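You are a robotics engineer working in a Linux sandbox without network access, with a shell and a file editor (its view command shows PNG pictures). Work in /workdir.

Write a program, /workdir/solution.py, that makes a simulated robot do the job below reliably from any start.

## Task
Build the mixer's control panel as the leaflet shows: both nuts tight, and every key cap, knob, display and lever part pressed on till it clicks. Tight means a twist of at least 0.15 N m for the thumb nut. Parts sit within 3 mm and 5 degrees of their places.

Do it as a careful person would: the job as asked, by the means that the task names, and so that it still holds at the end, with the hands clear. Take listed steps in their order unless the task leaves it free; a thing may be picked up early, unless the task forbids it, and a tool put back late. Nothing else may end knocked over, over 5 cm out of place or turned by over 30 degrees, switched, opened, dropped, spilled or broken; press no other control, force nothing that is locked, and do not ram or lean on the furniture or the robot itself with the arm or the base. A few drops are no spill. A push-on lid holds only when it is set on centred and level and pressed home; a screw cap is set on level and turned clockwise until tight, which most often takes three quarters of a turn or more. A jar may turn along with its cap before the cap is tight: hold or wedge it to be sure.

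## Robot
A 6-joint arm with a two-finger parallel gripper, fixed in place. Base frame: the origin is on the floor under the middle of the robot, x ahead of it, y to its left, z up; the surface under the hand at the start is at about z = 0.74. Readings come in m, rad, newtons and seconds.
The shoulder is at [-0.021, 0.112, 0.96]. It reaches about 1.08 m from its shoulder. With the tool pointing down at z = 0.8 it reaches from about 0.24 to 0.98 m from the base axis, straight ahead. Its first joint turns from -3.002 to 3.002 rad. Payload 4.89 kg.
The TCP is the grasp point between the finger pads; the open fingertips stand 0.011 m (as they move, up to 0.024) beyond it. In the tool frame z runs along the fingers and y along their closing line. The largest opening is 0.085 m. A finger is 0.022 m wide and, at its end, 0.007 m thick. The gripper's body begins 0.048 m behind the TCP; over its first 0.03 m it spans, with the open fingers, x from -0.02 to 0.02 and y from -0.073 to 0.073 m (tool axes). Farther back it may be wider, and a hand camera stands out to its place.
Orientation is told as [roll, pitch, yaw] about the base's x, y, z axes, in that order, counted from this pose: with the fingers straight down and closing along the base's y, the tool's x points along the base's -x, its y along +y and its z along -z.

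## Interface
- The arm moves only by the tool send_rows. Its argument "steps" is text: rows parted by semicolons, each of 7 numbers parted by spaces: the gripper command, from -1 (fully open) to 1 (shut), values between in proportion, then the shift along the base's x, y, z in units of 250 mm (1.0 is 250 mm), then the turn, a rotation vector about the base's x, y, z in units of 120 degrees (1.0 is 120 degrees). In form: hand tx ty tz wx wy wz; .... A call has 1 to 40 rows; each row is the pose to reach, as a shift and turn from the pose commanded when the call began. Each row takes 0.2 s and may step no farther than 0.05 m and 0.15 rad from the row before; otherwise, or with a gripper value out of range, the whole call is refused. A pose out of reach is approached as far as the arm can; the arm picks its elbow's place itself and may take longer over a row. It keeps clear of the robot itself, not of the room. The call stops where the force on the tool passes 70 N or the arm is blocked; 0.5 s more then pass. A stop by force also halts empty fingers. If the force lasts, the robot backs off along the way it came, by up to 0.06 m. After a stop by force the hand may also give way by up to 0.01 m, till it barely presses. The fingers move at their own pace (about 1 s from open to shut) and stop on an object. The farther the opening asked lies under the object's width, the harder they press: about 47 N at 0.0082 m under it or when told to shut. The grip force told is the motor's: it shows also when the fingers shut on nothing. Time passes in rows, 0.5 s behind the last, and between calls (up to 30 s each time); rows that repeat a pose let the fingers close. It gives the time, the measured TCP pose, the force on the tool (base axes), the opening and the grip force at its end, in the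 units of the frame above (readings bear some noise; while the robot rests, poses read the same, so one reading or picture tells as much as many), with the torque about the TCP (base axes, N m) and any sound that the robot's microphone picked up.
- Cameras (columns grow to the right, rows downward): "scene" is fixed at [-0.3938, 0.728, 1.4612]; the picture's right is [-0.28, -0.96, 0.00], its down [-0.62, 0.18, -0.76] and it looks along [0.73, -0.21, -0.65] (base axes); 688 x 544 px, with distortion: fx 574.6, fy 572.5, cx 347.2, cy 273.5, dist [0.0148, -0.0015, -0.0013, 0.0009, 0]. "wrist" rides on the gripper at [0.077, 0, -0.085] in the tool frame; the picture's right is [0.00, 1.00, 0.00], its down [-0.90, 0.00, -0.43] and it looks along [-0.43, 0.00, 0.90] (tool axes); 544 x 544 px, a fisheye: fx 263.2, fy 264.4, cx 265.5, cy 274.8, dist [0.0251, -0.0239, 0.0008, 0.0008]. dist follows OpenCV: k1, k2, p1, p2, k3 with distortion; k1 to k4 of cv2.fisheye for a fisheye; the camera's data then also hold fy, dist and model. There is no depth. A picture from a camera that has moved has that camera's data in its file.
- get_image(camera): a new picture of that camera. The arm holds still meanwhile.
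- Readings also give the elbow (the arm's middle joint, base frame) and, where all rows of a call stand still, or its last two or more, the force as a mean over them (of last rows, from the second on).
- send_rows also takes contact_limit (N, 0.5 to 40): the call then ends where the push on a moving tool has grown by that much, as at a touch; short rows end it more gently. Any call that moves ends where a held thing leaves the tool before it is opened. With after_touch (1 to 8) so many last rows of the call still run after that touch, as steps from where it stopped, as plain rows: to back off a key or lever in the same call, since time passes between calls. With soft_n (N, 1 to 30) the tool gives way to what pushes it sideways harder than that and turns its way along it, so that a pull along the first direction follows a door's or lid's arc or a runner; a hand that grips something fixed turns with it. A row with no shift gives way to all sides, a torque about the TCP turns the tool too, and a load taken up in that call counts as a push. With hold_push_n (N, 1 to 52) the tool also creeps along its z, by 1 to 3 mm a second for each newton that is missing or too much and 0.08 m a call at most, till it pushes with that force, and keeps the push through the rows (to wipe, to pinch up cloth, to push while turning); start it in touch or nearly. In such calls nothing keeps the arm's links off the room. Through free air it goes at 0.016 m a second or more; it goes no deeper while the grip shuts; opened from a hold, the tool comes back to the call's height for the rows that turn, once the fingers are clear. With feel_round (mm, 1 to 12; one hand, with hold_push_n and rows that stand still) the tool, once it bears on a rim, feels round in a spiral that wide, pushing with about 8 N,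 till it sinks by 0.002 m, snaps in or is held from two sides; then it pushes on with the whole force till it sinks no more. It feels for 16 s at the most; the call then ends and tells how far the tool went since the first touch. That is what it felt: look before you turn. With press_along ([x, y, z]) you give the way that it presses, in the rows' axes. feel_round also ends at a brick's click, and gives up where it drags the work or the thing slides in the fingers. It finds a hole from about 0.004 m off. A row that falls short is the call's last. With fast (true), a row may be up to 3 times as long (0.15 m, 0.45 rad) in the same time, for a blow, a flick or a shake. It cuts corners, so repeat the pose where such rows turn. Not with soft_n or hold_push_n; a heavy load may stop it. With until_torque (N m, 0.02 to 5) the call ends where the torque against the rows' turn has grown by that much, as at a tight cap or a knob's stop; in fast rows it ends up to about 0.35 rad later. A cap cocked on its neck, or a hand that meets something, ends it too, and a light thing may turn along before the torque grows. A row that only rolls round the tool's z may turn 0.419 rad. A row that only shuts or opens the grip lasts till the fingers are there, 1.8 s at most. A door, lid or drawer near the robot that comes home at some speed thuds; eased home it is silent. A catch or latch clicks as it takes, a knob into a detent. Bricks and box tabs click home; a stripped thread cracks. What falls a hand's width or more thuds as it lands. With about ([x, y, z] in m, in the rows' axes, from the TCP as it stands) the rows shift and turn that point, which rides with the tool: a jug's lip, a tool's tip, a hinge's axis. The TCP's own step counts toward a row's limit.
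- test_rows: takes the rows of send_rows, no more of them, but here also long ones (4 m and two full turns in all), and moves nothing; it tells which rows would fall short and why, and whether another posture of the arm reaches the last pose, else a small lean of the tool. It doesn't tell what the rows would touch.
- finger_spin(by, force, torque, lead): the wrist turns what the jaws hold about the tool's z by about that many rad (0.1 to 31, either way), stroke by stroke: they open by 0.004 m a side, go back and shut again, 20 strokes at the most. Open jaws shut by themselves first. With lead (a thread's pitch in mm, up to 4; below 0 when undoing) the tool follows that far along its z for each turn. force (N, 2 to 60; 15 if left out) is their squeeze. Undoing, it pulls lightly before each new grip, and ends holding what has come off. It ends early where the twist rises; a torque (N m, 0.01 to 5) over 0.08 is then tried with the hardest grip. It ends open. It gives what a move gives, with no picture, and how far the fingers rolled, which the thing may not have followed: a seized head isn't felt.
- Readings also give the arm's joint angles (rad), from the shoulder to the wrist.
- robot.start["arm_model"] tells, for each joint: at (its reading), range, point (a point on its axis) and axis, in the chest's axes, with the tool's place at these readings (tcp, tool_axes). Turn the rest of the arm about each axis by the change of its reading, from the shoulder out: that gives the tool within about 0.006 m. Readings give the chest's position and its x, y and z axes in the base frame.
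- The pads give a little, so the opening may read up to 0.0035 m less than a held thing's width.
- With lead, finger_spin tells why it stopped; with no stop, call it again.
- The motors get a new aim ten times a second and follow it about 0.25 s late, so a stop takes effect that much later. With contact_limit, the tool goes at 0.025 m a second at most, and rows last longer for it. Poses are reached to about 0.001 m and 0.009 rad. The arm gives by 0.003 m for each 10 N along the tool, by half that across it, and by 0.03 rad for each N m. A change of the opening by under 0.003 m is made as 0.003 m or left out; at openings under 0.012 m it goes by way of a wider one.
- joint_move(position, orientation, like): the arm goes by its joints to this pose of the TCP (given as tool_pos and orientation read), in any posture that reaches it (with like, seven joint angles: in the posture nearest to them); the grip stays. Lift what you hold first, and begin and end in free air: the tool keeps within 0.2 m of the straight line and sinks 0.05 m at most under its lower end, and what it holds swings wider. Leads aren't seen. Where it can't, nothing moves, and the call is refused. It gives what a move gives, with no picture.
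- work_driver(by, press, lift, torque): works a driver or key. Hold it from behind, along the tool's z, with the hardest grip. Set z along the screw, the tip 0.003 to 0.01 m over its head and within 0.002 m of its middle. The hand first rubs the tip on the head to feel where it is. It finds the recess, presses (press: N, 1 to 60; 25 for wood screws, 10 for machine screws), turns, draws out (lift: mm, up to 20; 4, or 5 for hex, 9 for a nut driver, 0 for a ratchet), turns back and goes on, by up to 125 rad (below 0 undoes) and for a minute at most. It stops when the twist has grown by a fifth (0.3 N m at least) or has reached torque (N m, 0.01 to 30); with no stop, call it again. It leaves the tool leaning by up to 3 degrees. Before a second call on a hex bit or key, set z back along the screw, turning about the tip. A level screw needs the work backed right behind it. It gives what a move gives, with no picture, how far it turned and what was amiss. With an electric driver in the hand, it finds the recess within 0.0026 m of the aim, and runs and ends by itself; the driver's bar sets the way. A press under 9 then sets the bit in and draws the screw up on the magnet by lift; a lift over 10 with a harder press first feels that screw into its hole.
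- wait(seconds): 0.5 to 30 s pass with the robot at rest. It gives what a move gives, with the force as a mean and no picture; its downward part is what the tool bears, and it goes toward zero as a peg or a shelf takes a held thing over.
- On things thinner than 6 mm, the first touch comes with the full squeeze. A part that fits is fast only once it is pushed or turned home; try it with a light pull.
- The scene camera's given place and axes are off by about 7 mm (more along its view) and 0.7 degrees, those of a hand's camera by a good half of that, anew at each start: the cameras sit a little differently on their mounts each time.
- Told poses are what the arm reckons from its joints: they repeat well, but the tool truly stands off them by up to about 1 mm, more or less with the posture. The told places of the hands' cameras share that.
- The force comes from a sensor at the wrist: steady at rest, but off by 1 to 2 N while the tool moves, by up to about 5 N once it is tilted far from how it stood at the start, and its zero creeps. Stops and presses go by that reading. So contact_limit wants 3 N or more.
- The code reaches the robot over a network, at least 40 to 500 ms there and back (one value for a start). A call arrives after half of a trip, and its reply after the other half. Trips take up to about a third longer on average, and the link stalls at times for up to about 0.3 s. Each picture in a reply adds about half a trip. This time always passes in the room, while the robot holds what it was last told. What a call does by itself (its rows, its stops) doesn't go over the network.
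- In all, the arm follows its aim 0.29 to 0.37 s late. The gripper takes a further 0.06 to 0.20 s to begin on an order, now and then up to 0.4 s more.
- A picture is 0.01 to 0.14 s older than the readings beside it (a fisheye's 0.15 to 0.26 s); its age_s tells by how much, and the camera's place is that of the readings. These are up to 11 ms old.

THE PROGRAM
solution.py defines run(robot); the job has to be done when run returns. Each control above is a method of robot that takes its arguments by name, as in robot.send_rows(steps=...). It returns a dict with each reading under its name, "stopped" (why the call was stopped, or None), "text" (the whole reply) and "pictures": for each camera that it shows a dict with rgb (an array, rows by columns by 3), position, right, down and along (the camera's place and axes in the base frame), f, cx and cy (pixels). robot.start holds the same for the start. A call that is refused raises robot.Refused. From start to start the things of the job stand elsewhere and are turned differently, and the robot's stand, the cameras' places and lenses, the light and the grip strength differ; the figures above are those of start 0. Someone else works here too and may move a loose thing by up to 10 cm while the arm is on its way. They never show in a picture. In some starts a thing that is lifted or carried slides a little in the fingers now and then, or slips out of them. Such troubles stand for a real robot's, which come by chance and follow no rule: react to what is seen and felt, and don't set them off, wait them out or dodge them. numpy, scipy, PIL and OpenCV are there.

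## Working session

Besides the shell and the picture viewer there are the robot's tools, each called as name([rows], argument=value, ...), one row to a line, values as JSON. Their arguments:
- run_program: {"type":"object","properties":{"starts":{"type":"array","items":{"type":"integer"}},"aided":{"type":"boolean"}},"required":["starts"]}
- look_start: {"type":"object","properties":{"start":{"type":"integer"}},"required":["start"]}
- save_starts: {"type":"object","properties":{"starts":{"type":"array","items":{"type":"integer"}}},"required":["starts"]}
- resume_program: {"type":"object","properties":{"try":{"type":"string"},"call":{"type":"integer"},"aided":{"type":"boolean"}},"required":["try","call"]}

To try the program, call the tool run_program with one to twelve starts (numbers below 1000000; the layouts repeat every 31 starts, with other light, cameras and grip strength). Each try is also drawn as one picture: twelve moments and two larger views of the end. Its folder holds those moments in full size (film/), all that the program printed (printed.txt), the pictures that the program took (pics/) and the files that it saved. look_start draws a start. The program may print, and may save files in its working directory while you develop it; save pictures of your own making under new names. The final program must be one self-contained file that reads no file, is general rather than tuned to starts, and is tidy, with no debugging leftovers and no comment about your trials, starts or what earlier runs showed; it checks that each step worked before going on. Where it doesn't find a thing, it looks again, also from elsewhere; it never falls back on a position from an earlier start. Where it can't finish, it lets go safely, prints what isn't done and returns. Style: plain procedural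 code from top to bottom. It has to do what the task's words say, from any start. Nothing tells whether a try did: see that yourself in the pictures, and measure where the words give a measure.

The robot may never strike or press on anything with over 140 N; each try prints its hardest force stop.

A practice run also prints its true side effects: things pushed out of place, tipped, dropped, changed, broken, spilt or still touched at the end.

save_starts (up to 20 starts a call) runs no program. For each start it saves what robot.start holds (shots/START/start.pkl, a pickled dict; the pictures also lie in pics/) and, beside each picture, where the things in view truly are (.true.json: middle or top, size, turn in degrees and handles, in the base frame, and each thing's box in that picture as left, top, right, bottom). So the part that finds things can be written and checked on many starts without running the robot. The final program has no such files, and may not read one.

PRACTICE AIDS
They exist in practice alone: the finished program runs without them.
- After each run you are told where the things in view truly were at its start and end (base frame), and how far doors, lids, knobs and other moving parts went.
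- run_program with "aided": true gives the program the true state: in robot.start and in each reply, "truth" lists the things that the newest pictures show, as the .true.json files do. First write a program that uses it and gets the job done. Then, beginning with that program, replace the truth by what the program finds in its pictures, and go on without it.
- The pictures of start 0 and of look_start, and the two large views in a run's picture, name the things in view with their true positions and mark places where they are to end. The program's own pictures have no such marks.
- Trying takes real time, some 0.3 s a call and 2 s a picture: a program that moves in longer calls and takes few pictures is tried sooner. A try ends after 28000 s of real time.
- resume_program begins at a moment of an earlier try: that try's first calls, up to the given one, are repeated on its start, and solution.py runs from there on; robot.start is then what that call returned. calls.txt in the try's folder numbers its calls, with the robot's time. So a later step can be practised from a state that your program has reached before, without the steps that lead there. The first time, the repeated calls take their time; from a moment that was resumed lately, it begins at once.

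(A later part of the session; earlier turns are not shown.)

View /workdir/tmp/m0.png

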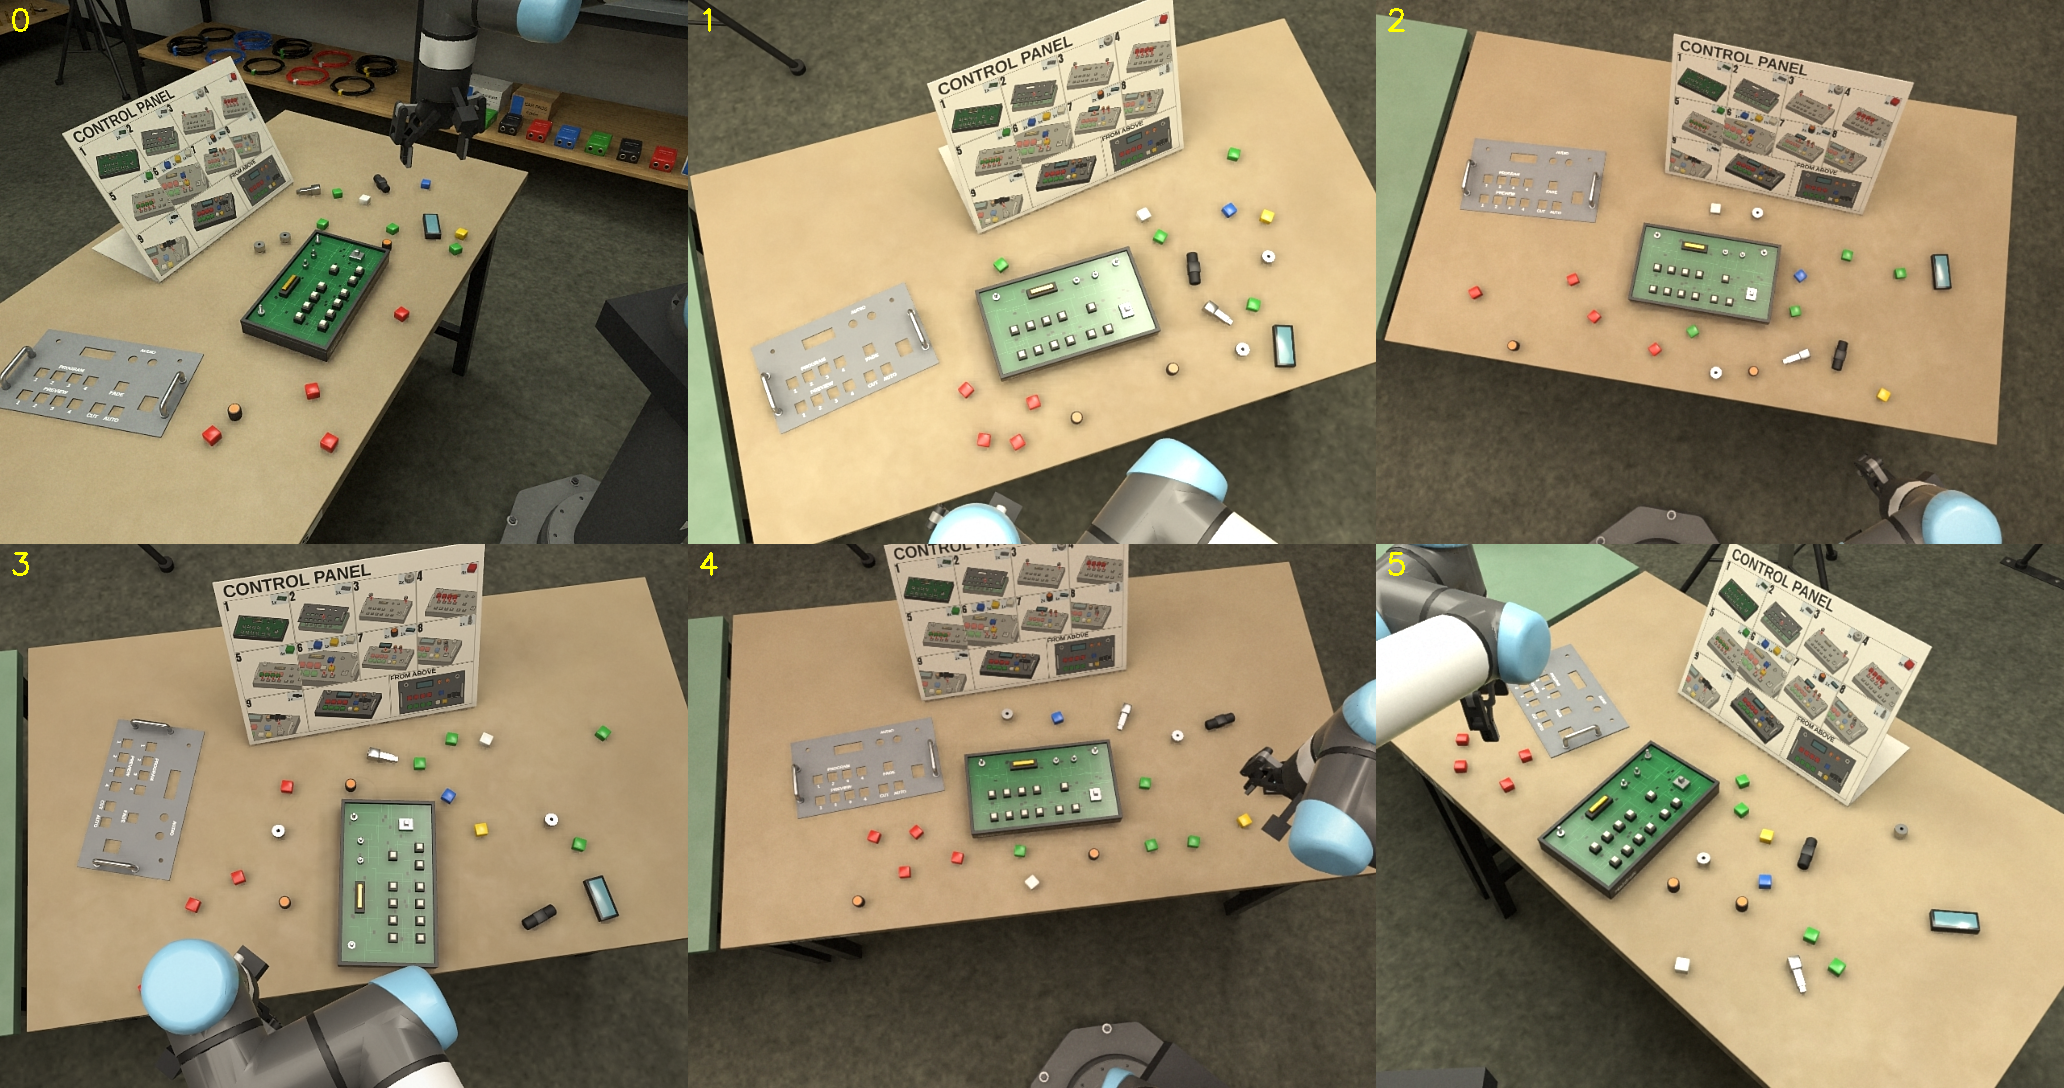

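View /workdir/tmp/m6.png

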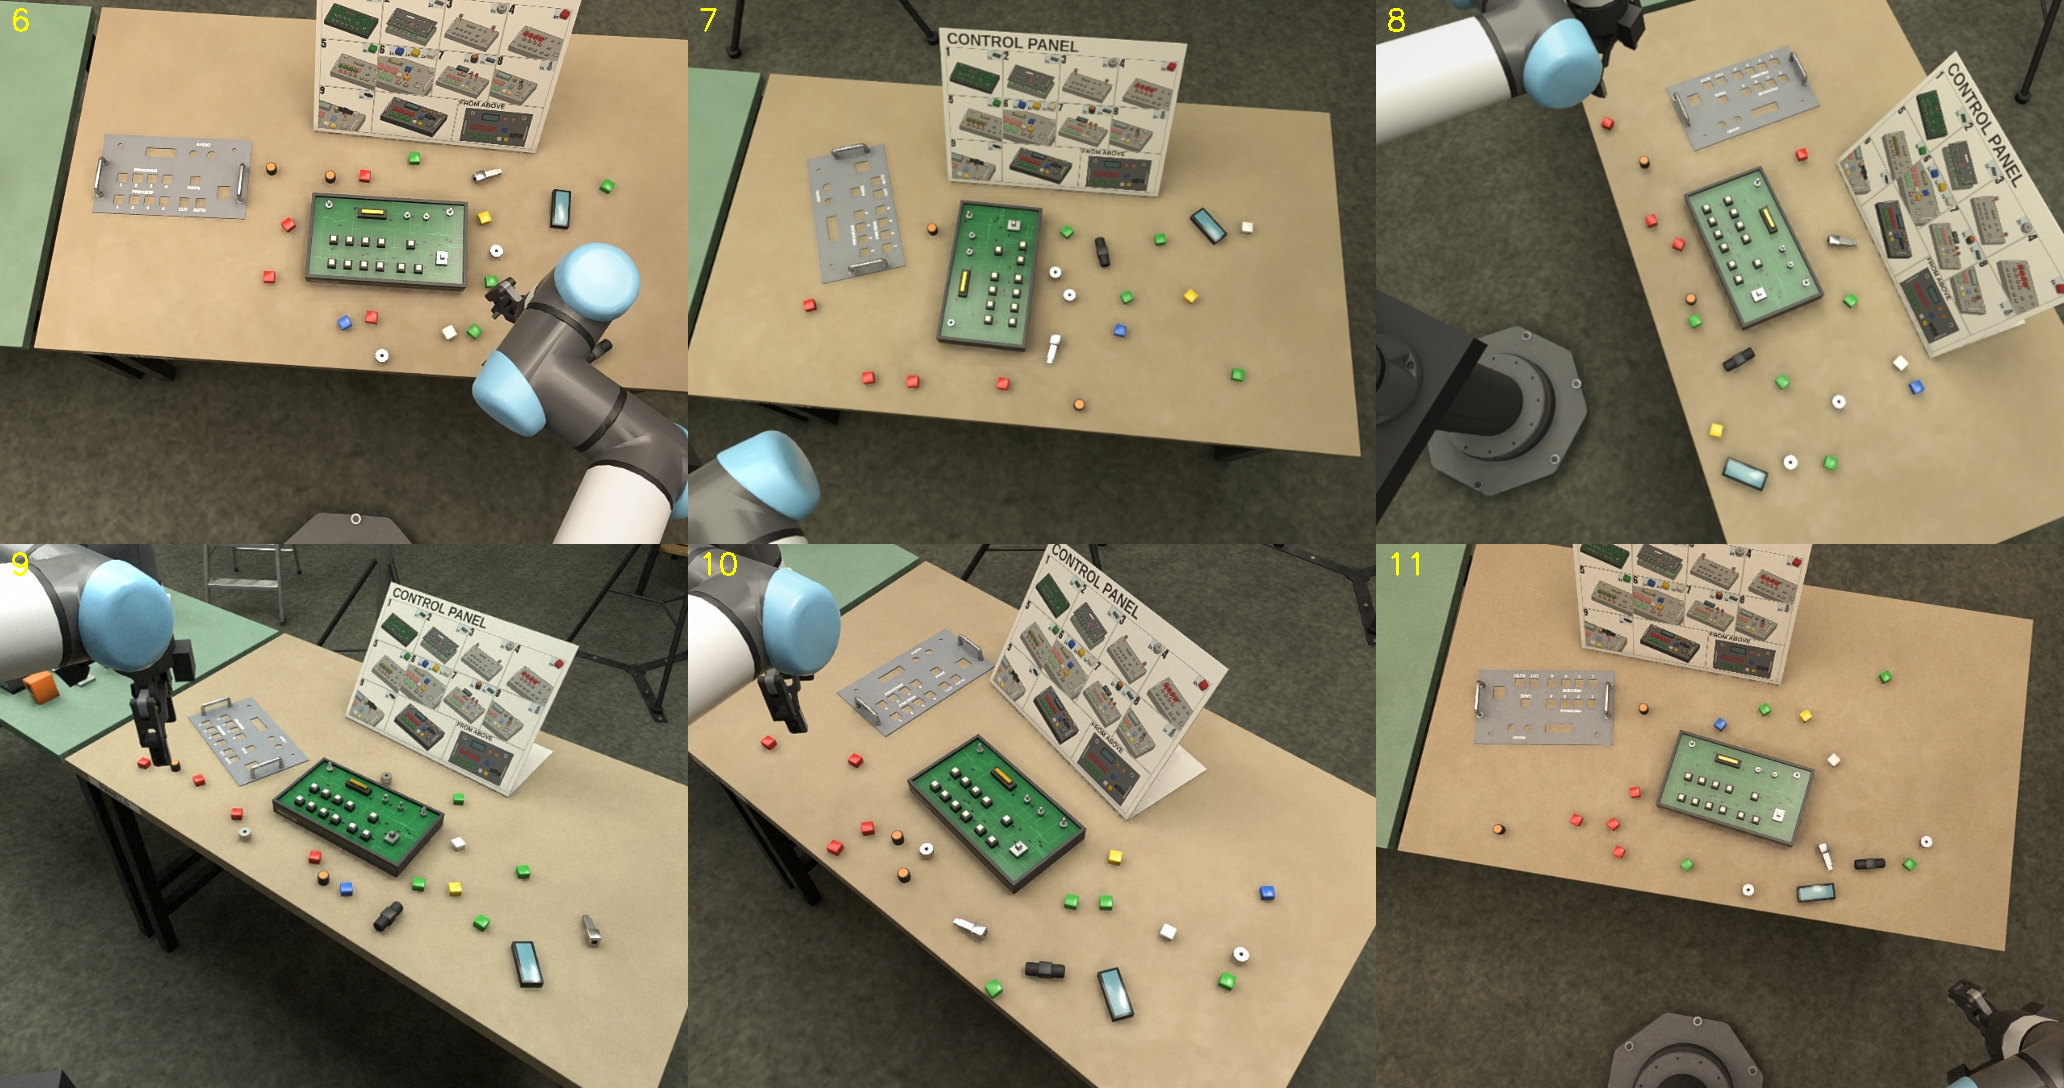

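View /workdir/tmp/m12.png

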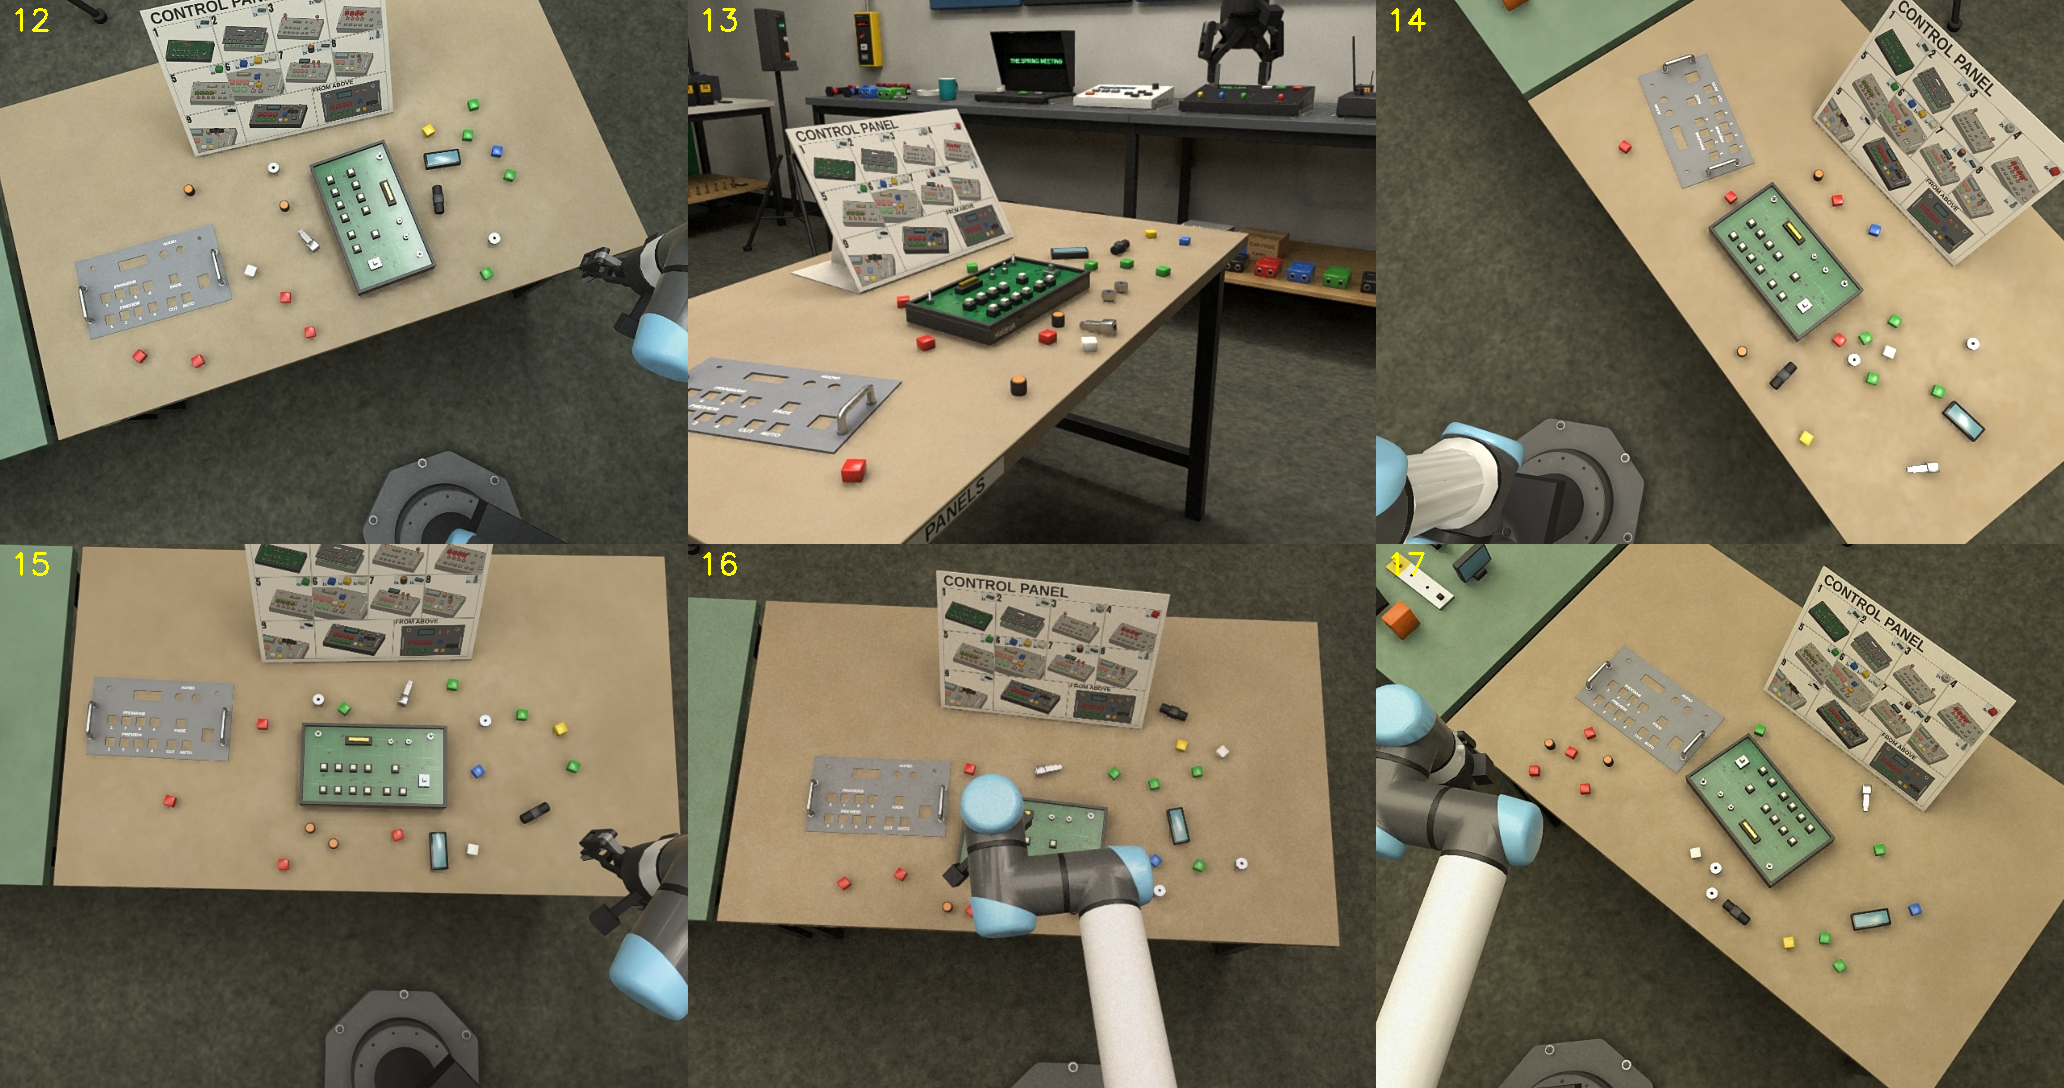

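```bash
cd /workdir; cat > tmp/tab.py <<'E'
import pickle,cv2,numpy as np,json
import collections
names=collections.defaultdict(list)
for s in range(31):
    d=pickle.load(open(f'shots/{s}/start.pkl','rb'))
    th={}
    for c in ('scene','wrist'):
        for t in json.load(open(f'shots/{s}/pics/000_{c}.true.json'))['things']:
            th[(t['name'],tuple(t['centre']))]=t
    ch=[t for t in th.values() if t['name']=='panel chassis']
    fp=[t for t in th.values() if t['name']=='face plate']
    print(s,len(th),[(t['centre'],t['yaw']) for t in ch+fp], d['pictures']['scene']['position'])
    for t in th.values(): names[t['name']].append(t)
for n,l in names.items():
    c=np.array([t['centre'] for t in l])
    print(n,len(l),set(tuple(t['size']) for t in l),set(t['tilt'] for t in l),c.min(0),c.max(0),np.hypot(c[:,0],c[:,1]).min(),np.hypot(c[:,0],c[:,1]).max(), set(k for t in l for k in t))
E
python3 tmp/tab.py
```

```text
0 16 [([0.362, 0.57, 0.764], -40.0), ([0.269, 0.949, 0.756], -117.0)] [-0.3938  0.728   1.4612]
1 16 [([0.414, 0.626, 0.764], -45.0), ([0.177, 0.926, 0.756], -37.0)] [0.077  0.5187 1.9285]
2 16 [([0.567, 0.543, 0.764], -45.0), ([0.392, 0.918, 0.756], -41.0)] [0.4231 0.3059 1.9181]
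3 16 [([0.479, 0.522, 0.764], 36.0), ([0.347, 0.955, 0.756], -152.0)] [0.2385 0.4398 1.8611]
4 16 [([0.389, 0.573, 0.764], -45.0), ([0.218, 0.871, 0.756], -40.0)] [0.0598 0.329  1.8357]
5 16 [([0.33, 0.562, 0.764], 50.0), ([0.179, 0.872, 0.756], -62.0)] [ 0.4488 -0.1694  1.7215]
6 16 [([0.53, 0.502, 0.764], -45.0), ([0.322, 0.864, 0.756], -44.0)] [0.2194 0.2484 1.8877]
7 16 [([0.48, 0.611, 0.764], 44.0), ([0.356, 0.897, 0.756], 64.0)] [0.2853 0.2291 1.8552]
8 16 [([0.512, 0.5, 0.764], -42.0), ([0.356, 0.798, 0.756], -132.0)] [0.6275 0.118  1.7663]
9 16 [([0.596, 0.572, 0.764], -44.0), ([0.393, 0.855, 0.756], -66.0)] [ 0.4624 -0.2193  1.5254]
10 16 [([0.479, 0.582, 0.764], -54.0), ([0.347, 0.928, 0.756], 38.0)] [ 0.4699 -0.0548  1.646 ]
11 16 [([0.555, 0.547, 0.764], -53.0), ([0.34, 0.915, 0.756], 144.0)] [0.3805 0.3632 1.9183]
12 16 [([0.553, 0.541, 0.764], -133.0), ([0.248, 0.868, 0.756], -47.0)] [0.2015 0.4137 1.8811]
13 16 [([0.484, 0.618, 0.764], -48.0), ([0.256, 0.954, 0.756], -119.0)] [-0.5219  0.8165  1.1431]
14 16 [([0.495, 0.598, 0.764], -44.0), ([0.268, 0.883, 0.756], 120.0)] [0.4407 0.2513 1.8716]
15 16 [([0.437, 0.612, 0.764], -45.0), ([0.204, 0.975, 0.756], -47.0)] [0.2101 0.4521 1.888 ]
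16 16 [([0.393, 0.574, 0.764], -50.0), ([0.228, 0.854, 0.756], -45.0)] [0.1601 0.3207 2.1444]
17 16 [([0.541, 0.61, 0.764], 121.0), ([0.339, 0.864, 0.756], -44.0)] [0.4256 0.1644 2.1207]
18 16 [([0.495, 0.608, 0.764], -45.0), ([0.299, 0.951, 0.756], -36.0)] [ 0.9081 -0.2752  1.1925]
19 16 [([0.501, 0.431, 0.764], -52.0), ([0.322, 0.743, 0.756], -46.0)] [-0.3538  0.3685  1.4682]
20 16 [([0.466, 0.575, 0.764], -43.0), ([0.229, 0.79, 0.756], -52.0)] [ 0.36   -0.2566  1.5847]
21 16 [([0.522, 0.595, 0.764], 121.0), ([0.242, 0.877, 0.756], 69.0)] [0.3403 0.3131 1.9004]
22 16 [([0.501, 0.588, 0.764], -138.0), ([0.181, 0.934, 0.756], 60.0)] [ 0.7924 -0.017   1.5948]
23 16 [([0.534, 0.545, 0.764], -37.0), ([0.251, 0.859, 0.756], -61.0)] [0.4484 0.1766 1.7967]
24 16 [([0.531, 0.529, 0.764], -42.0), ([0.279, 0.841, 0.756], -58.0)] [-0.2716  0.5518  1.676 ]
25 16 [([0.548, 0.514, 0.764], 129.0), ([0.343, 0.802, 0.756], -42.0)] [0.3488 0.227  1.8169]
26 16 [([0.619, 0.561, 0.764], -151.0), ([0.418, 0.858, 0.756], -43.0)] [ 0.7687 -0.0635  1.7255]
27 16 [([0.585, 0.623, 0.764], -42.0), ([0.37, 0.853, 0.756], -45.0)] [0.361  0.3768 1.8664]
28 16 [([0.636, 0.396, 0.764], -45.0), ([0.436, 0.71, 0.756], -129.0)] [0.3729 0.0125 1.8267]
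29 16 [([0.454, 0.567, 0.764], 58.0), ([0.277, 0.773, 0.756], -45.0)] [-0.4423  0.6319  1.4442]
30 16 [([0.566, 0.537, 0.764], -45.0), ([0.374, 0.793, 0.756], -48.0)] [0.3491 0.158  1.7958]
panel chassis 31 {(0.28, 0.16, 0.048)} {0} [0.33  0.396 0.764] [0.636 0.626 0.764] 0.6517238679072603 0.854607512253432 {'centre', 'tilt', 'foot_top_z', 'name', 'box', 'size', 'yaw'}
face plate 31 {(0.28, 0.16, 0.032)} {0} [0.177 0.71  0.756] [0.436 0.975 0.756] 0.8097734251011205 1.0160875946492014 {'centre', 'tilt', 'foot_top_z', 'name', 'box', 'size', 'yaw'}
thumb nut 62 {(0.022, 0.022, 0.016)} {0} [0.31  0.177 0.748] [0.93  0.79  0.748] 0.5251018948737474 1.0743267659329727 {'centre', 'tilt', 'foot_top_z', 'name', 'box', 'size', 'yaw'}
red key cap 124 {(0.02, 0.02, 0.015)} {0} [0.008 0.418 0.747] [0.662 0.848 0.747] 0.517866778235484 1.0120597808430094 {'centre', 'tilt', 'foot_top_z', 'name', 'box', 'size', 'yaw'}
green key cap 124 {(0.02, 0.02, 0.015)} {0} [0.269 0.086 0.747] [0.948 0.785 0.747] 0.5003568726419174 1.1010467746649095 {'centre', 'tilt', 'foot_top_z', 'name', 'box', 'size', 'yaw'}
white key cap 31 {(0.02, 0.02, 0.015)} {0} [0.236 0.164 0.747] [0.919 0.704 0.747] 0.5017907930602155 0.9910610475646796 {'centre', 'tilt', 'foot_top_z', 'name', 'box', 'size', 'yaw'}
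yellow key cap 31 {(0.02, 0.02, 0.015)} {0} [0.382 0.081 0.747] [0.979 0.589 0.747] 0.5204325124355703 1.1029528548401333 {'centre', 'tilt', 'foot_top_z', 'name', 'box', 'size', 'yaw'}
blue key cap 31 {(0.02, 0.02, 0.015)} {0} [0.377 0.191 0.747] [1.045 0.709 0.747] 0.5479498152203357 1.0918868989048272 {'centre', 'tilt', 'foot_top_z', 'name', 'box', 'size', 'yaw'}
audio knob 31 {(0.019, 0.019, 0.018)} {0} [0.128 0.23  0.749] [0.732 0.895 0.749] 0.5334875818610963 0.9981928671354049 {'centre', 'tilt', 'foot_top_z', 'name', 'box', 'size', 'yaw'}
```

```bash
cd /workdir; cat > tmp/tab2.py <<'E'
import pickle,cv2,numpy as np,json
for s in range(31):
    d=pickle.load(open(f'shots/{s}/start.pkl','rb'))
    th={}
    for c in ('scene','wrist'):
        for t in json.load(open(f'shots/{s}/pics/000_{c}.true.json'))['things']:
            th[(t['name'],tuple(t['centre']))]=t
    a=np.array(d['arm_model']['point'][0])+d['chest position']
    r=sorted([(round(float(np.hypot(*(np.array(t['centre'])-a)[:2])),3),t['name']) for t in th.values()])
    print(s,a.round(3),r[0],r[-3:], d['pictures']['wrist']['cx'],d['pictures']['wrist']['dist'])
p=pickle.load(open(f'shots/0/start.pkl','rb'))['pictures']['scene']
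def bp(u,v,z):
    d=p['along']+p['right']*(u-p['cx'])/p['f']+p['down']*(v-p['cy'])/p['fy']
    return p['position']+d*(z-p['position'][2])/d[2]
print(bp(161,281,.74),bp(293,183,.74),bp(95,247,.74))
for z in (.95,1.0,1.03,1.05): print(z,bp(63,132,z),bp(232,57,z))
print(bp(528,173,.74),bp(300,110,.74),bp(300,540,.74))
for n,u,v in (('disp',432,226),('grip',381,184),('stem',308,190),('knob',235,411)): print(n,bp(u,v,.748))
E
python3 tmp/tab2.py
```

```text
0 [ 0.06 -0.    0.96] (0.452, 'green key cap') [(0.792, 'red key cap'), (0.803, 'thumb nut'), (0.972, 'face plate')] 265.5 [ 0.0251 -0.0239  0.0008  0.0008]
1 [0.06 0.   0.96] (0.548, 'thumb nut') [(0.858, 'green key cap'), (0.918, 'green key cap'), (0.933, 'face plate')] 265.5 [ 0.0251 -0.0239  0.0008  0.0008]
2 [ 0.06 -0.    0.96] (0.553, 'thumb nut') [(0.888, 'green key cap'), (0.89, 'thumb nut'), (0.976, 'face plate')] 265.5 [ 0.0251 -0.0239  0.0008  0.0008]
3 [ 0.06 -0.    0.96] (0.669, 'panel chassis') [(0.915, 'green key cap'), (0.954, 'green key cap'), (0.997, 'face plate')] 265.5 [ 0.0251 -0.0239  0.0008  0.0008]
4 [0.06 0.   0.96] (0.505, 'green key cap') [(0.795, 'blue key cap'), (0.833, 'thumb nut'), (0.885, 'face plate')] 265.5 [ 0.0251 -0.0239  0.0008  0.0008]
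5 [0.06 0.   0.96] (0.454, 'white key cap') [(0.787, 'green key cap'), (0.88, 'face plate'), (0.889, 'thumb nut')] 265.5 [ 0.0251 -0.0239  0.0008  0.0008]
6 [0.06 0.   0.96] (0.483, 'thumb nut') [(0.859, 'green key cap'), (0.903, 'face plate'), (0.908, 'green key cap')] 265.5 [ 0.0251 -0.0239  0.0008  0.0008]
7 [0.06 0.   0.96] (0.502, 'audio knob') [(0.85, 'green key cap'), (0.936, 'white key cap'), (0.944, 'face plate')] 265.5 [ 0.0251 -0.0239  0.0008  0.0008]
8 [ 0.06 -0.    0.96] (0.531, 'green key cap') [(0.857, 'red key cap'), (0.882, 'white key cap'), (0.907, 'blue key cap')] 265.5 [ 0.0251 -0.0239  0.0008  0.0008]
9 [0.06 0.   0.96] (0.625, 'audio knob') [(0.907, 'thumb nut'), (0.917, 'face plate'), (0.945, 'green key cap')] 265.5 [ 0.0251 -0.0239  0.0008  0.0008]
10 [0.06 0.   0.96] (0.479, 'green key cap') [(0.813, 'thumb nut'), (0.918, 'blue key cap'), (0.971, 'face plate')] 265.5 [ 0.0251 -0.0239  0.0008  0.0008]
11 [0.06 0.   0.96] (0.543, 'thumb nut') [(0.916, 'yellow key cap'), (0.957, 'face plate'), (1.05, 'green key cap')] 265.5 [ 0.0251 -0.0239  0.0008  0.0008]
12 [ 0.06 -0.    0.96] (0.57, 'green key cap') [(0.913, 'thumb nut'), (0.932, 'green key cap'), (0.973, 'audio knob')] 265.5 [ 0.0251 -0.0239  0.0008  0.0008]
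13 [0.06 0.   0.96] (0.581, 'green key cap') [(0.88, 'green key cap'), (0.9, 'red key cap'), (0.974, 'face plate')] 265.5 [ 0.0251 -0.0239  0.0008  0.0008]
14 [0.06 0.   0.96] (0.585, 'yellow key cap') [(0.918, 'blue key cap'), (0.925, 'audio knob'), (0.943, 'thumb nut')] 265.5 [ 0.0251 -0.0239  0.0008  0.0008]
15 [0.06 0.   0.96] (0.541, 'white key cap') [(0.871, 'red key cap'), (0.877, 'thumb nut'), (0.985, 'face plate')] 265.5 [ 0.0251 -0.0239  0.0008  0.0008]
16 [ 0.06 -0.    0.96] (0.514, 'audio knob') [(0.864, 'yellow key cap'), (0.869, 'white key cap'), (0.87, 'face plate')] 265.5 [ 0.0251 -0.0239  0.0008  0.0008]
17 [0.06 0.   0.96] (0.583, 'thumb nut') [(0.869, 'green key cap'), (0.908, 'face plate'), (0.933, 'green key cap')] 265.5 [ 0.0251 -0.0239  0.0008  0.0008]
18 [0.06 0.   0.96] (0.556, 'thumb nut') [(0.917, 'green key cap'), (0.967, 'red key cap'), (0.981, 'face plate')] 265.5 [ 0.0251 -0.0239  0.0008  0.0008]
19 [ 0.06 -0.    0.96] (0.49, 'audio knob') [(0.788, 'face plate'), (0.825, 'green key cap'), (0.985, 'yellow key cap')] 265.5 [ 0.0251 -0.0239  0.0008  0.0008]
20 [0.06 0.   0.96] (0.518, 'thumb nut') [(0.908, 'red key cap'), (0.936, 'green key cap'), (0.965, 'green key cap')] 265.5 [ 0.0251 -0.0239  0.0008  0.0008]
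21 [0.06 0.   0.96] (0.497, 'yellow key cap') [(0.814, 'green key cap'), (0.889, 'thumb nut'), (0.896, 'face plate')] 265.5 [ 0.0251 -0.0239  0.0008  0.0008]
22 [ 0.06 -0.    0.96] (0.564, 'audio knob') [(0.897, 'thumb nut'), (0.927, 'green key cap'), (0.942, 'face plate')] 265.5 [ 0.0251 -0.0239  0.0008  0.0008]
23 [0.06 0.   0.96] (0.516, 'red key cap') [(0.859, 'green key cap'), (0.88, 'face plate'), (0.971, 'green key cap')] 265.5 [ 0.0251 -0.0239  0.0008  0.0008]
24 [0.06 0.   0.96] (0.552, 'thumb nut') [(0.833, 'green key cap'), (0.869, 'face plate'), (0.88, 'green key cap')] 265.5 [ 0.0251 -0.0239  0.0008  0.0008]
25 [ 0.06 -0.    0.96] (0.558, 'audio knob') [(0.901, 'green key cap'), (0.933, 'yellow key cap'), (1.023, 'thumb nut')] 265.5 [ 0.0251 -0.0239  0.0008  0.0008]
26 [0.06 0.   0.96] (0.598, 'red key cap') [(0.972, 'thumb nut'), (0.982, 'green key cap'), (1.036, 'blue key cap')] 265.5 [ 0.0251 -0.0239  0.0008  0.0008]
27 [ 0.06 -0.    0.96] (0.663, 'white key cap') [(0.977, 'red key cap'), (0.986, 'green key cap'), (1.05, 'yellow key cap')] 265.5 [ 0.0251 -0.0239  0.0008  0.0008]
28 [0.06 0.   0.96] (0.541, 'green key cap') [(0.83, 'green key cap'), (0.898, 'green key cap'), (1.003, 'blue key cap')] 265.5 [ 0.0251 -0.0239  0.0008  0.0008]
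29 [0.06 0.   0.96] (0.47, 'green key cap') [(0.785, 'thumb nut'), (0.803, 'face plate'), (0.842, 'white key cap')] 265.5 [ 0.0251 -0.0239  0.0008  0.0008]
30 [0.06 0.   0.96] (0.593, 'green key cap') [(0.891, 'blue key cap'), (0.891, 'thumb nut'), (0.906, 'green key cap')] 265.5 [ 0.0251 -0.0239  0.0008  0.0008]
[0.49507747 0.83739094 0.74      ] [0.77130697 0.5212986  0.74      ] [0.64175238 0.96218062 0.74      ]
0.95 [0.73924636 0.96761611 0.95      ] [1.05001361 0.60101536 0.95      ]
1.0 [0.62842414 0.94417948 1.        ] [0.90879553 0.61343561 1.        ]
1.03 [0.56193081 0.9301175  1.03      ] [0.82406469 0.62088776 1.03      ]
1.05 [0.51760192 0.92074285 1.05      ] [0.76757746 0.62585586 1.05      ]
[ 0.6560985  -0.03722386  0.74      ] [1.15962981 0.41664494 0.74      ] [-0.06116287  0.69224699  0.74      ]
disp [0.50661218 0.27771681 0.748     ]
grip [0.69626146 0.32691798 0.748     ]
stem [0.71869069 0.4968864  0.748     ]
knob [0.15048691 0.74323716 0.748     ]
```

```bash
cd /workdir; mkdir -p dev; cat > dev/lib0.py <<'E'
import numpy as np, cv2, pickle
from scipy.spatial.transform import Rotation as Rot
R0=np.diag([-1.,1,-1])
def rv(v): return Rot.from_rotvec(np.array(v,float)).as_matrix()
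def Rz(a): return rv([0,0,a])
def toolR(r): return Rot.from_euler('xyz',r['orientation']).as_matrix()@R0
class S: pass
def init(robot):
    S.robot=robot; S.last=robot.start; S.p=np.array(robot.start['tool_pos']); S.R=toolR(robot.start); S.g=-1; S.log=[]
def note(r,tag=''):
    S.last=r
    print(tag,'|',r['text'].replace('\n',' ; '))
    return r
def gcmd(w): return float(np.clip(1-2*w/0.085,-1,1))
def move(p,R=None,g=None,step=0.045,rstep=0.14,hold=0,tag='',**kw):
    if R is None: R=S.R
    if g is not None: S.g=g
    p=np.array(p,float)
    d=p-S.p; w=Rot.from_matrix(R@S.R.T).as_rotvec()
    n=max(1,int(np.ceil(max(np.linalg.norm(d)/step,np.linalg.norm(w)/rstep))))
    rows=[' '.join('%.6f'%x for x in [S.g,*(d*k/n/0.25),*(w*k/n/np.radians(120))]) for k in list(range(1,n+1))+[n]*hold]
    r=S.robot.send_rows(steps='; '.join(rows),**kw)
    S.p=p;S.R=R
    if r['stopped'] or 'hold_push_n' in kw or 'soft_n' in kw:
        S.p=np.array(r['tool_pos']);S.R=toolR(r)
    return note(r,tag+' move %s'%np.round(p,4))
def pic(cam='wrist'):
    r=S.robot.get_image(camera=cam)
    S.log.append(r)
    return r
def save():
    pickle.dump(S.log,open('log.pkl','wb'))
E
cat > dev/e1.py <<'E'
def run(robot):
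    init(robot)
    print(robot.start.keys())
    a=np.array([0.495,0.837,0.74]); u=np.array([0.657,-0.753,0]); n=np.array([0.753,0.657,0]); t=np.radians(27)
    up=n*np.sin(t)+np.array([0,0,1])*np.cos(t); into=n*np.cos(t)-np.array([0,0,1])*np.sin(t)
    yaw=np.arctan2(n[1],n[0])
    r=move([0.4,0.45,1.02],Rz(yaw)@R0)
    print(r.keys(), list(r.get('pictures',{}).keys()))
    r=pic(); print(r.keys(), r['text'])
    R=Rz(yaw)@rv([0,-np.radians(50),0])@R0
    for (x,y) in ((.21,.17),(.07,.22),(.21,.22),(.35,.22),(.35,.12),(.21,.12),(.07,.12)):
        c=a+u*x+up*y-into*(0.25 if y==.17 else 0.16)
        move(c-R@np.array([0.077,0,-0.085]),R)
        pic()
    pic('scene')
    move([0.4,0.45,1.02],Rz(yaw)@R0)
    save()
E
cat dev/lib0.py dev/e1.py > solution.py
```

```text
(no output)
```

run_program(starts=[0], aided=true)

```text
start 0: the program ran to its end; ended at 20 s after 18 calls; force stops 0; side effects: none; picture: runs/004_start0/film.png
truly, at the start (base frame, m): panel chassis middle [0.362, 0.57, 0.764], turned -40.0 degrees; face plate middle [0.269, 0.949, 0.756], turned -117.0 degrees; thumb nut middle [0.541, 0.6, 0.748], turned -76.0 degrees; thumb nut middle [0.524, 0.655, 0.748], turned -71.0 degrees; red key cap middle [0.056, 0.633, 0.747], turned 42.0 degrees; red key cap middle [0.27, 0.447, 0.747], turned 120.0 degrees; red key cap middle [0.151, 0.635, 0.747], turned 89.0 degrees; red key cap middle [0.112, 0.79, 0.747], turned 123.0 degrees; green key cap middle [0.414, 0.281, 0.747], turned -167.0 degrees; green key cap middle [0.673, 0.455, 0.747], turned 90.0 degrees; green key cap middle [0.512, 0.379, 0.747], turned 119.0 degrees; green key cap middle [0.567, 0.515, 0.747], turned 45.0 degrees; white key cap middle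 [0.631, 0.403, 0.747], turned 46.0 degrees; yellow key cap middle [0.457, 0.249, 0.747], turned -142.0 degrees; blue key cap middle [0.656, 0.248, 0.747], turned -125.0 degrees; audio knob middle [0.46, 0.41, 0.749], turned 94.0 degrees
truly, at the end (base frame, m): panel chassis middle [0.362, 0.57, 0.764], turned -40.0 degrees; face plate middle [0.269, 0.949, 0.756], turned -117.0 degrees; thumb nut middle [0.541, 0.6, 0.748], turned -76.0 degrees; thumb nut middle [0.524, 0.655, 0.748], turned -71.0 degrees; red key cap middle [0.056, 0.633, 0.747], turned 42.0 degrees; red key cap middle [0.27, 0.447, 0.747], turned 120.0 degrees; red key cap middle [0.151, 0.635, 0.747], turned 89.0 degrees; red key cap middle [0.112, 0.79, 0.747], turned 123.0 degrees; green key cap middle [0.414, 0.281, 0.747], turned -167.0 degrees; green key cap middle [0.673, 0.455, 0.747], turned 90.0 degrees; green key cap middle [0.512, 0.379, 0.747], turned 119.0 degrees; green key cap middle [0.567, 0.515, 0.747], turned 45.0 degrees; white key cap middle [0.631, 0.403, 0.747], turned 46.0 degrees; yellow key cap middle [0.457, 0.249, 0.747], turned -142.0 degrees; blue key cap middle [0.656, 0.248, 0.747], turned -125.0 degrees; audio knob middle [0.46, 0.41, 0.749], turned 94.0 degrees
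0001, 0.0], [0.0001, 1.0, 0.0], [0.0, 0.0, 1.0]]
 move [0.7792 0.6208 1.013 ] | time: 10.4 ; tool_pos: [0.7788, 0.6202, 1.0131] ; orientation: [0.007, -0.871, 0.712] ; wrist_force: [-1.7, -0.1, -0.5] ; moment: [0.03, -0.21, -0.12] ; grip_width: 0.0851 ; finger_force: 0.1 ; joint angles: [0.534, 0.862, 0.0, 1.084, 2.808, 1.428, -0.115] ; elbow: [0.3341, 0.1701, 1.237] ; joints allow a turn about the tool's z of: [3.142, -2.793] ; chest position: [0.0001, -0.0001, 0.96] ; chest axes: [[1.0, -0.0001, 0.0], [0.0001, 1.0, 0.0], [0.0, 0.0, 1.0]]
 move [0.745  0.5909 0.9239] | time: 12.1 ; tool_pos: [0.7453, 0.5907, 0.9244] ; orientation: [0.005, -0.873, 0.712] ; wrist_force: [-1.0, -0.3, 0.0] ; moment: [0.03, -0.11, -0.05] ; grip_width: 0.0851 ; finger_force: 0.0 ; joint angles: [0.522, 0.869, 0.0, 1.33, 3.063, 1.421, -0.122] ; elbow: [0.3381, 0.1681, 1.234] ; joints allow a turn about the tool's z of: [3.142, -2.793] ; chest position: [0.0001, -0.0001, 0.96] ; chest axes: [[1.0, 0.0, 0.0], [0.0, 1.0, 0.0], [0.0, 0.0, 1.0]]
 move [0.653  0.6963 0.9239] | time: 14.2 ; tool_pos: [0.652, 0.6964, 0.924] ; orientation: [0.005, -0.871, 0.712] ; wrist_force: [-1.2, -0.3, 0.0] ; moment: [0.04, -0.13, -0.07] ; grip_width: 0.0851 ; finger_force: 0.1 ; joint angles: [0.719, 0.895, 0.0, 1.278, 3.044, 1.571, 0.005] ; elbow: [0.3051, 0.224, 1.2258] ; joints allow a turn about the tool's z of: [2.967, -2.967] ; chest position: [0.0001, -0.0001, 0.96] ; chest axes: [[1.0, 0.0001, 0.0], [-0.0001, 1.0, 0.0], [0.0, 0.0, 1.0]]
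 move [0.561  0.8018 0.9239] | time: 16.1 ; tool_pos: [0.5607, 0.8019, 0.9245] ; orientation: [0.004, -0.869, 0.712] ; wrist_force: [-1.5, -0.5, 0.1] ; moment: [0.05, -0.14, -0.07] ; grip_width: 0.0851 ; finger_force: 0.0 ; joint angles: [0.908, 0.977, 0.0, 1.11, 2.948, 1.716, 0.127] ; elbow: [0.271, 0.282, 1.198] ; joints allow a turn about the tool's z of: [2.793, -3.142] ; chest position: [0.0001, -0.0001, 0.96] ; chest axes: [[1.0, 0.0001, 0.0], [-0.0001, 1.0, 0.0], [0.0, 0.0, 1.0]]
 move [0.4  0.45 1.02] | time: 19.4 ; tool_pos: [0.3993, 0.4497, 1.0201] ; orientation: [0.002, -0.009, 0.719] ; wrist_force: [-0.4, -0.1, 0.7] ; moment: [0.0, -0.03, 0.0] ; grip_width: 0.0851 ; finger_force: 0.0 ; joint angles: [0.682, 0.168, 0.0, 1.709, 1.885, 1.569, -0.037] ; elbow: [0.1111, 0.0499, 1.3789] ; joints allow a turn about the tool's z of: [2.967, -2.967] ; chest position: [0.0001, -0.0001, 0.96] ; chest axes: [[1.0, 0.0, 0.0], [0.0, 1.0, 0.0], [0.0, 0.0, 1.0]]
```

```bash
cd /workdir; ls -R runs/004_start0 | head -70; head -c 2500 runs/004_start0/printed.txt; head -5 runs/004_start0/calls.txt
```

```text
runs/004_start0:
calls.txt
film
film.png
log.pkl
pics
printed.txt
solution.py

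runs/004_start0/film:
00_0s.png
01_0s.png
02_6s.png
03_6s.png
04_6s.png
05_12s.png
06_12s.png
07_17s.png
08_17s.png
09_17s.png
10_20s.png
11_20s.png

runs/004_start0/pics:
000_scene.json
000_scene.png
000_wrist.json
000_wrist.png
002_wrist.json
002_wrist.png
004_wrist.json
004_wrist.png
007_wrist.json
007_wrist.png
009_wrist.json
009_wrist.png
011_wrist.json
011_wrist.png
014_wrist.json
014_wrist.png
016_wrist.json
016_wrist.png
018_wrist.json
018_wrist.png
019_scene.json
019_scene.png
dict_keys(['stopped', 'text', 'time', 'tool_pos', 'orientation', 'wrist_force', 'moment', 'grip_width', 'finger_force', 'joint angles', 'elbow', 'chest position', 'chest axes', 'truth', 'pictures', 'arm_model'])
 move [0.4  0.45 1.02] | time: 2.0 ; tool_pos: [0.3999, 0.45, 1.0196] ; orientation: [-0.002, 0.002, 0.719] ; wrist_force: [-0.1, -0.3, -0.8] ; moment: [0.04, 0.0, -0.01] ; grip_width: 0.0851 ; finger_force: 0.0 ; joint angles: [0.684, 0.175, 0.0, 1.698, 1.871, 1.573, -0.035] ; elbow: [0.1129, 0.0521, 1.379] ; joints allow a turn about the tool's z of: [2.967, -2.967] ; chest position: [0.0001, -0.0001, 0.96] ; chest axes: [[1.0, 0.0, 0.0], [0.0, 1.0, 0.0], [0.0, 0.0, 1.0]]
dict_keys(['stopped', 'text', 'time', 'tool_pos', 'orientation', 'wrist_force', 'moment', 'grip_width', 'finger_force', 'joint angles', 'elbow', "joints allow a turn about the tool's z of", 'chest position', 'chest axes', 'truth', 'pictures']) []
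dict_keys(['stopped', 'text', 'taken', 'truth', 'pictures']) taken
 move [0.6097 0.6586 1.0093] | time: 4.5 ; tool_pos: [0.6095, 0.6586, 1.0094] ; orientation: [0.005, -0.866, 0.712] ; wrist_force: [-1.7, -0.3, -0.3] ; moment: [0.07, -0.21, -0.11] ; grip_width: 0.0851 ; finger_force: 0.1 ; joint angles: [0.719, 0.667, 0.0, 1.45, 2.983, 1.571, 0.005] ; elbow: [0.2531, 0.178, 1.294] ; joints allow a turn about the tool's z of: [2.967, -2.967] ; chest position: [0.0002, 0.0, 0.96] ; chest axes: [[1.0, 0.0, 0.0], [0.0, 1.0, 0.0], [0.0, 0.0, 1.0]]
 move [0.5952 0.8316 1.013 ] | time: 6.5 ; tool_pos: [0.5948, 0.8309, 1.0133] ; orientation: [0.003, -0.867, 0.712] ; wrist_force: [-1.7, -0.5, -0.3] ; moment: [0.09, -0.22, -0.08] ; grip_width: 0.0851 ; finger_force: 0.1 ; joint angles: [0.897, 0.995, 0.0, 0.829, 2.683, 1.709, 0.12] ; elbow: [0.277, 0.283, 1.1922] ; joints allow a turn about the tool's z of: [2.793, -3.142] ; chest position: [0.0001, 0.0, 0.96] ; chest axes: [[1.0, 0.0001, 0.0], [-0.0001, 1.0, -0.0001], [0.0, 0.0001, 1.0]]
 move [0.6872 0.7262 1.013 ] | time: 8.4 ; tool_pos: [0.6878, 0.7262, 1.0137] ; orientation: [0.007, -0.871, 0.711] ; wrist_force: [-1.8, 0.0, -0.4] ; moment: [0.02, -0.21, -0.14] ; grip_width: 0.0851 ; finger_force: 0.1 ; joint angles: [0.717, 0.897, 0.0, 1.019, 2.787, 1.567, 0.003] ; elbow: [0.3061, 0.2231, 1.2248] ; joints allow a turn about the tool's z of: [2.967, -2.967] ; chest position: [0.0001, -0.0002, 0.96] ; chest axes: [[1.0, -0.0001, 0.0], [0.0001, 1.0, 0.0], [0.0, 0.0, 1.0]]
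 move [0.7792 0.6208 11 2.0 s send_rows
2 2.2 s get_image
3 4.5 s send_rows
4 4.7 s get_image
5 6.5 s send_rows
```

```bash
cd /workdir; cat > tmp/leaf.py <<'E'
import pickle,cv2,numpy as np
L=pickle.load(open('runs/004_start0/log.pkl','rb'))
a=np.array([0.495,0.837,0.74]); u=np.array([0.657,-0.753,0]); n=np.array([0.753,0.657,0]); t=np.radians(27)
up=n*np.sin(t)+np.array([0,0,1])*np.cos(t)
def proj(p,X):
    d=X-p['position']; x=d@p['right'];y=d@p['down'];z=d@p['along']
    r=np.hypot(x,y);th=np.arctan2(r,z);k=p['dist']
    td=th*(1+k[0]*th**2+k[1]*th**4+k[2]*th**6+k[3]*th**8)
    return (p['cx']+p['f']*td*x/r).astype('f4'),(p['cy']+p['fy']*td*y/r).astype('f4')
ims=[]
for r,(x,y) in zip(L[2:8],((.07,.22),(.21,.22),(.35,.22),(.35,.12),(.21,.12),(.07,.12))):
    p=r['pictures']['wrist']
    X,Y=np.meshgrid(x+np.linspace(-.1,.1,640),y+np.linspace(.06,-.13,608))
    ims.append(cv2.remap(p['rgb'][:,:,::-1],*proj(p,a+X[...,None]*u+Y[...,None]*up),cv2.INTER_CUBIC))
cv2.imwrite('tmp/leaf.png',np.vstack([np.hstack(ims[:3]),np.hstack(ims[3:][::-1])]))
print(L[2]['truth'].keys() if isinstance(L[2]['truth'],dict) else [ (t['name'],t['centre']) for t in L[2]['truth']])
print(L[0]['truth'])
E
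python3 tmp/leaf.py | cut -c1-1500
```

```text
[('panel chassis', [0.362, 0.57, 0.764]), ('face plate', [0.269, 0.949, 0.756]), ('thumb nut', [0.541, 0.6, 0.748]), ('thumb nut', [0.524, 0.655, 0.748]), ('red key cap', [0.056, 0.633, 0.747]), ('red key cap', [0.27, 0.447, 0.747]), ('red key cap', [0.151, 0.635, 0.747]), ('red key cap', [0.112, 0.79, 0.747]), ('green key cap', [0.414, 0.281, 0.747]), ('green key cap', [0.673, 0.455, 0.747]), ('green key cap', [0.512, 0.379, 0.747]), ('green key cap', [0.567, 0.515, 0.747]), ('white key cap', [0.631, 0.403, 0.747]), ('yellow key cap', [0.457, 0.249, 0.747]), ('blue key cap', [0.656, 0.248, 0.747]), ('audio knob', [0.46, 0.41, 0.749])]
[{'name': 'panel chassis', 'centre': [0.362, 0.57, 0.764], 'size': [0.28, 0.16, 0.048], 'yaw': -40.0, 'tilt': 0, 'foot_top_z': [0.74, 0.788]}, {'name': 'face plate', 'centre': [0.269, 0.949, 0.756], 'size': [0.28, 0.16, 0.032], 'yaw': -117.0, 'tilt': 0, 'foot_top_z': [0.74, 0.772]}, {'name': 'thumb nut', 'centre': [0.541, 0.6, 0.748], 'size': [0.022, 0.022, 0.016], 'yaw': -76.0, 'tilt': 0, 'foot_top_z': [0.74, 0.756]}, {'name': 'thumb nut', 'centre': [0.524, 0.655, 0.748], 'size': [0.022, 0.022, 0.016], 'yaw': -71.0, 'tilt': 0, 'foot_top_z': [0.74, 0.756]}, {'name': 'red key cap', 'centre': [0.056, 0.633, 0.747], 'size': [0.02, 0.02, 0.015], 'yaw': 42.0, 'tilt': 0, 'foot_top_z': [0.74, 0.755]}, {'name': 'red key cap', 'centre': [0.27, 0.447, 0.747], 'size': [0.02, 0.02, 0.015], 'yaw': 120.0, 'tilt': 0, 'foot_top_z': [0.74, 0.755]}, {'name': 'red key cap', 'centre': [0.151, 0.635, 0.747], 'size': [0.02, 0.02, 0.015], 'yaw': 89.0, 'tilt': 0, 'foot_top_z': [0.74, 0.755]}, {'name': 'red key cap', 'centre': [0.112, 0.79, 0.747], 'size': [0.02, 0.02, 0.015], 'yaw': 123.0, 'tilt': 0, 'foot_top_z': [0.74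, 0.755]}, {'name': 'green key cap', 'centre': [0.414, 0.281, 0.747], 'size': [0.02, 0.02, 0.015], 'yaw': -167.0, 'tilt': 0, 'foot_top_z': [0.74, 0.755]}, {'name': 'green key cap', 'centre': [0.673, 0.455, 0.747], 'size': [0.02, 0.02, 0.015], 'yaw': 90.0, 'tilt': 0, 'foot_top_z': [0.74, 0.755]}, {'name': 'green key cap', 'centre': [0.512, 0.379, 0.747], 'size': [0.02, 0.02, 0.015], 'y
```

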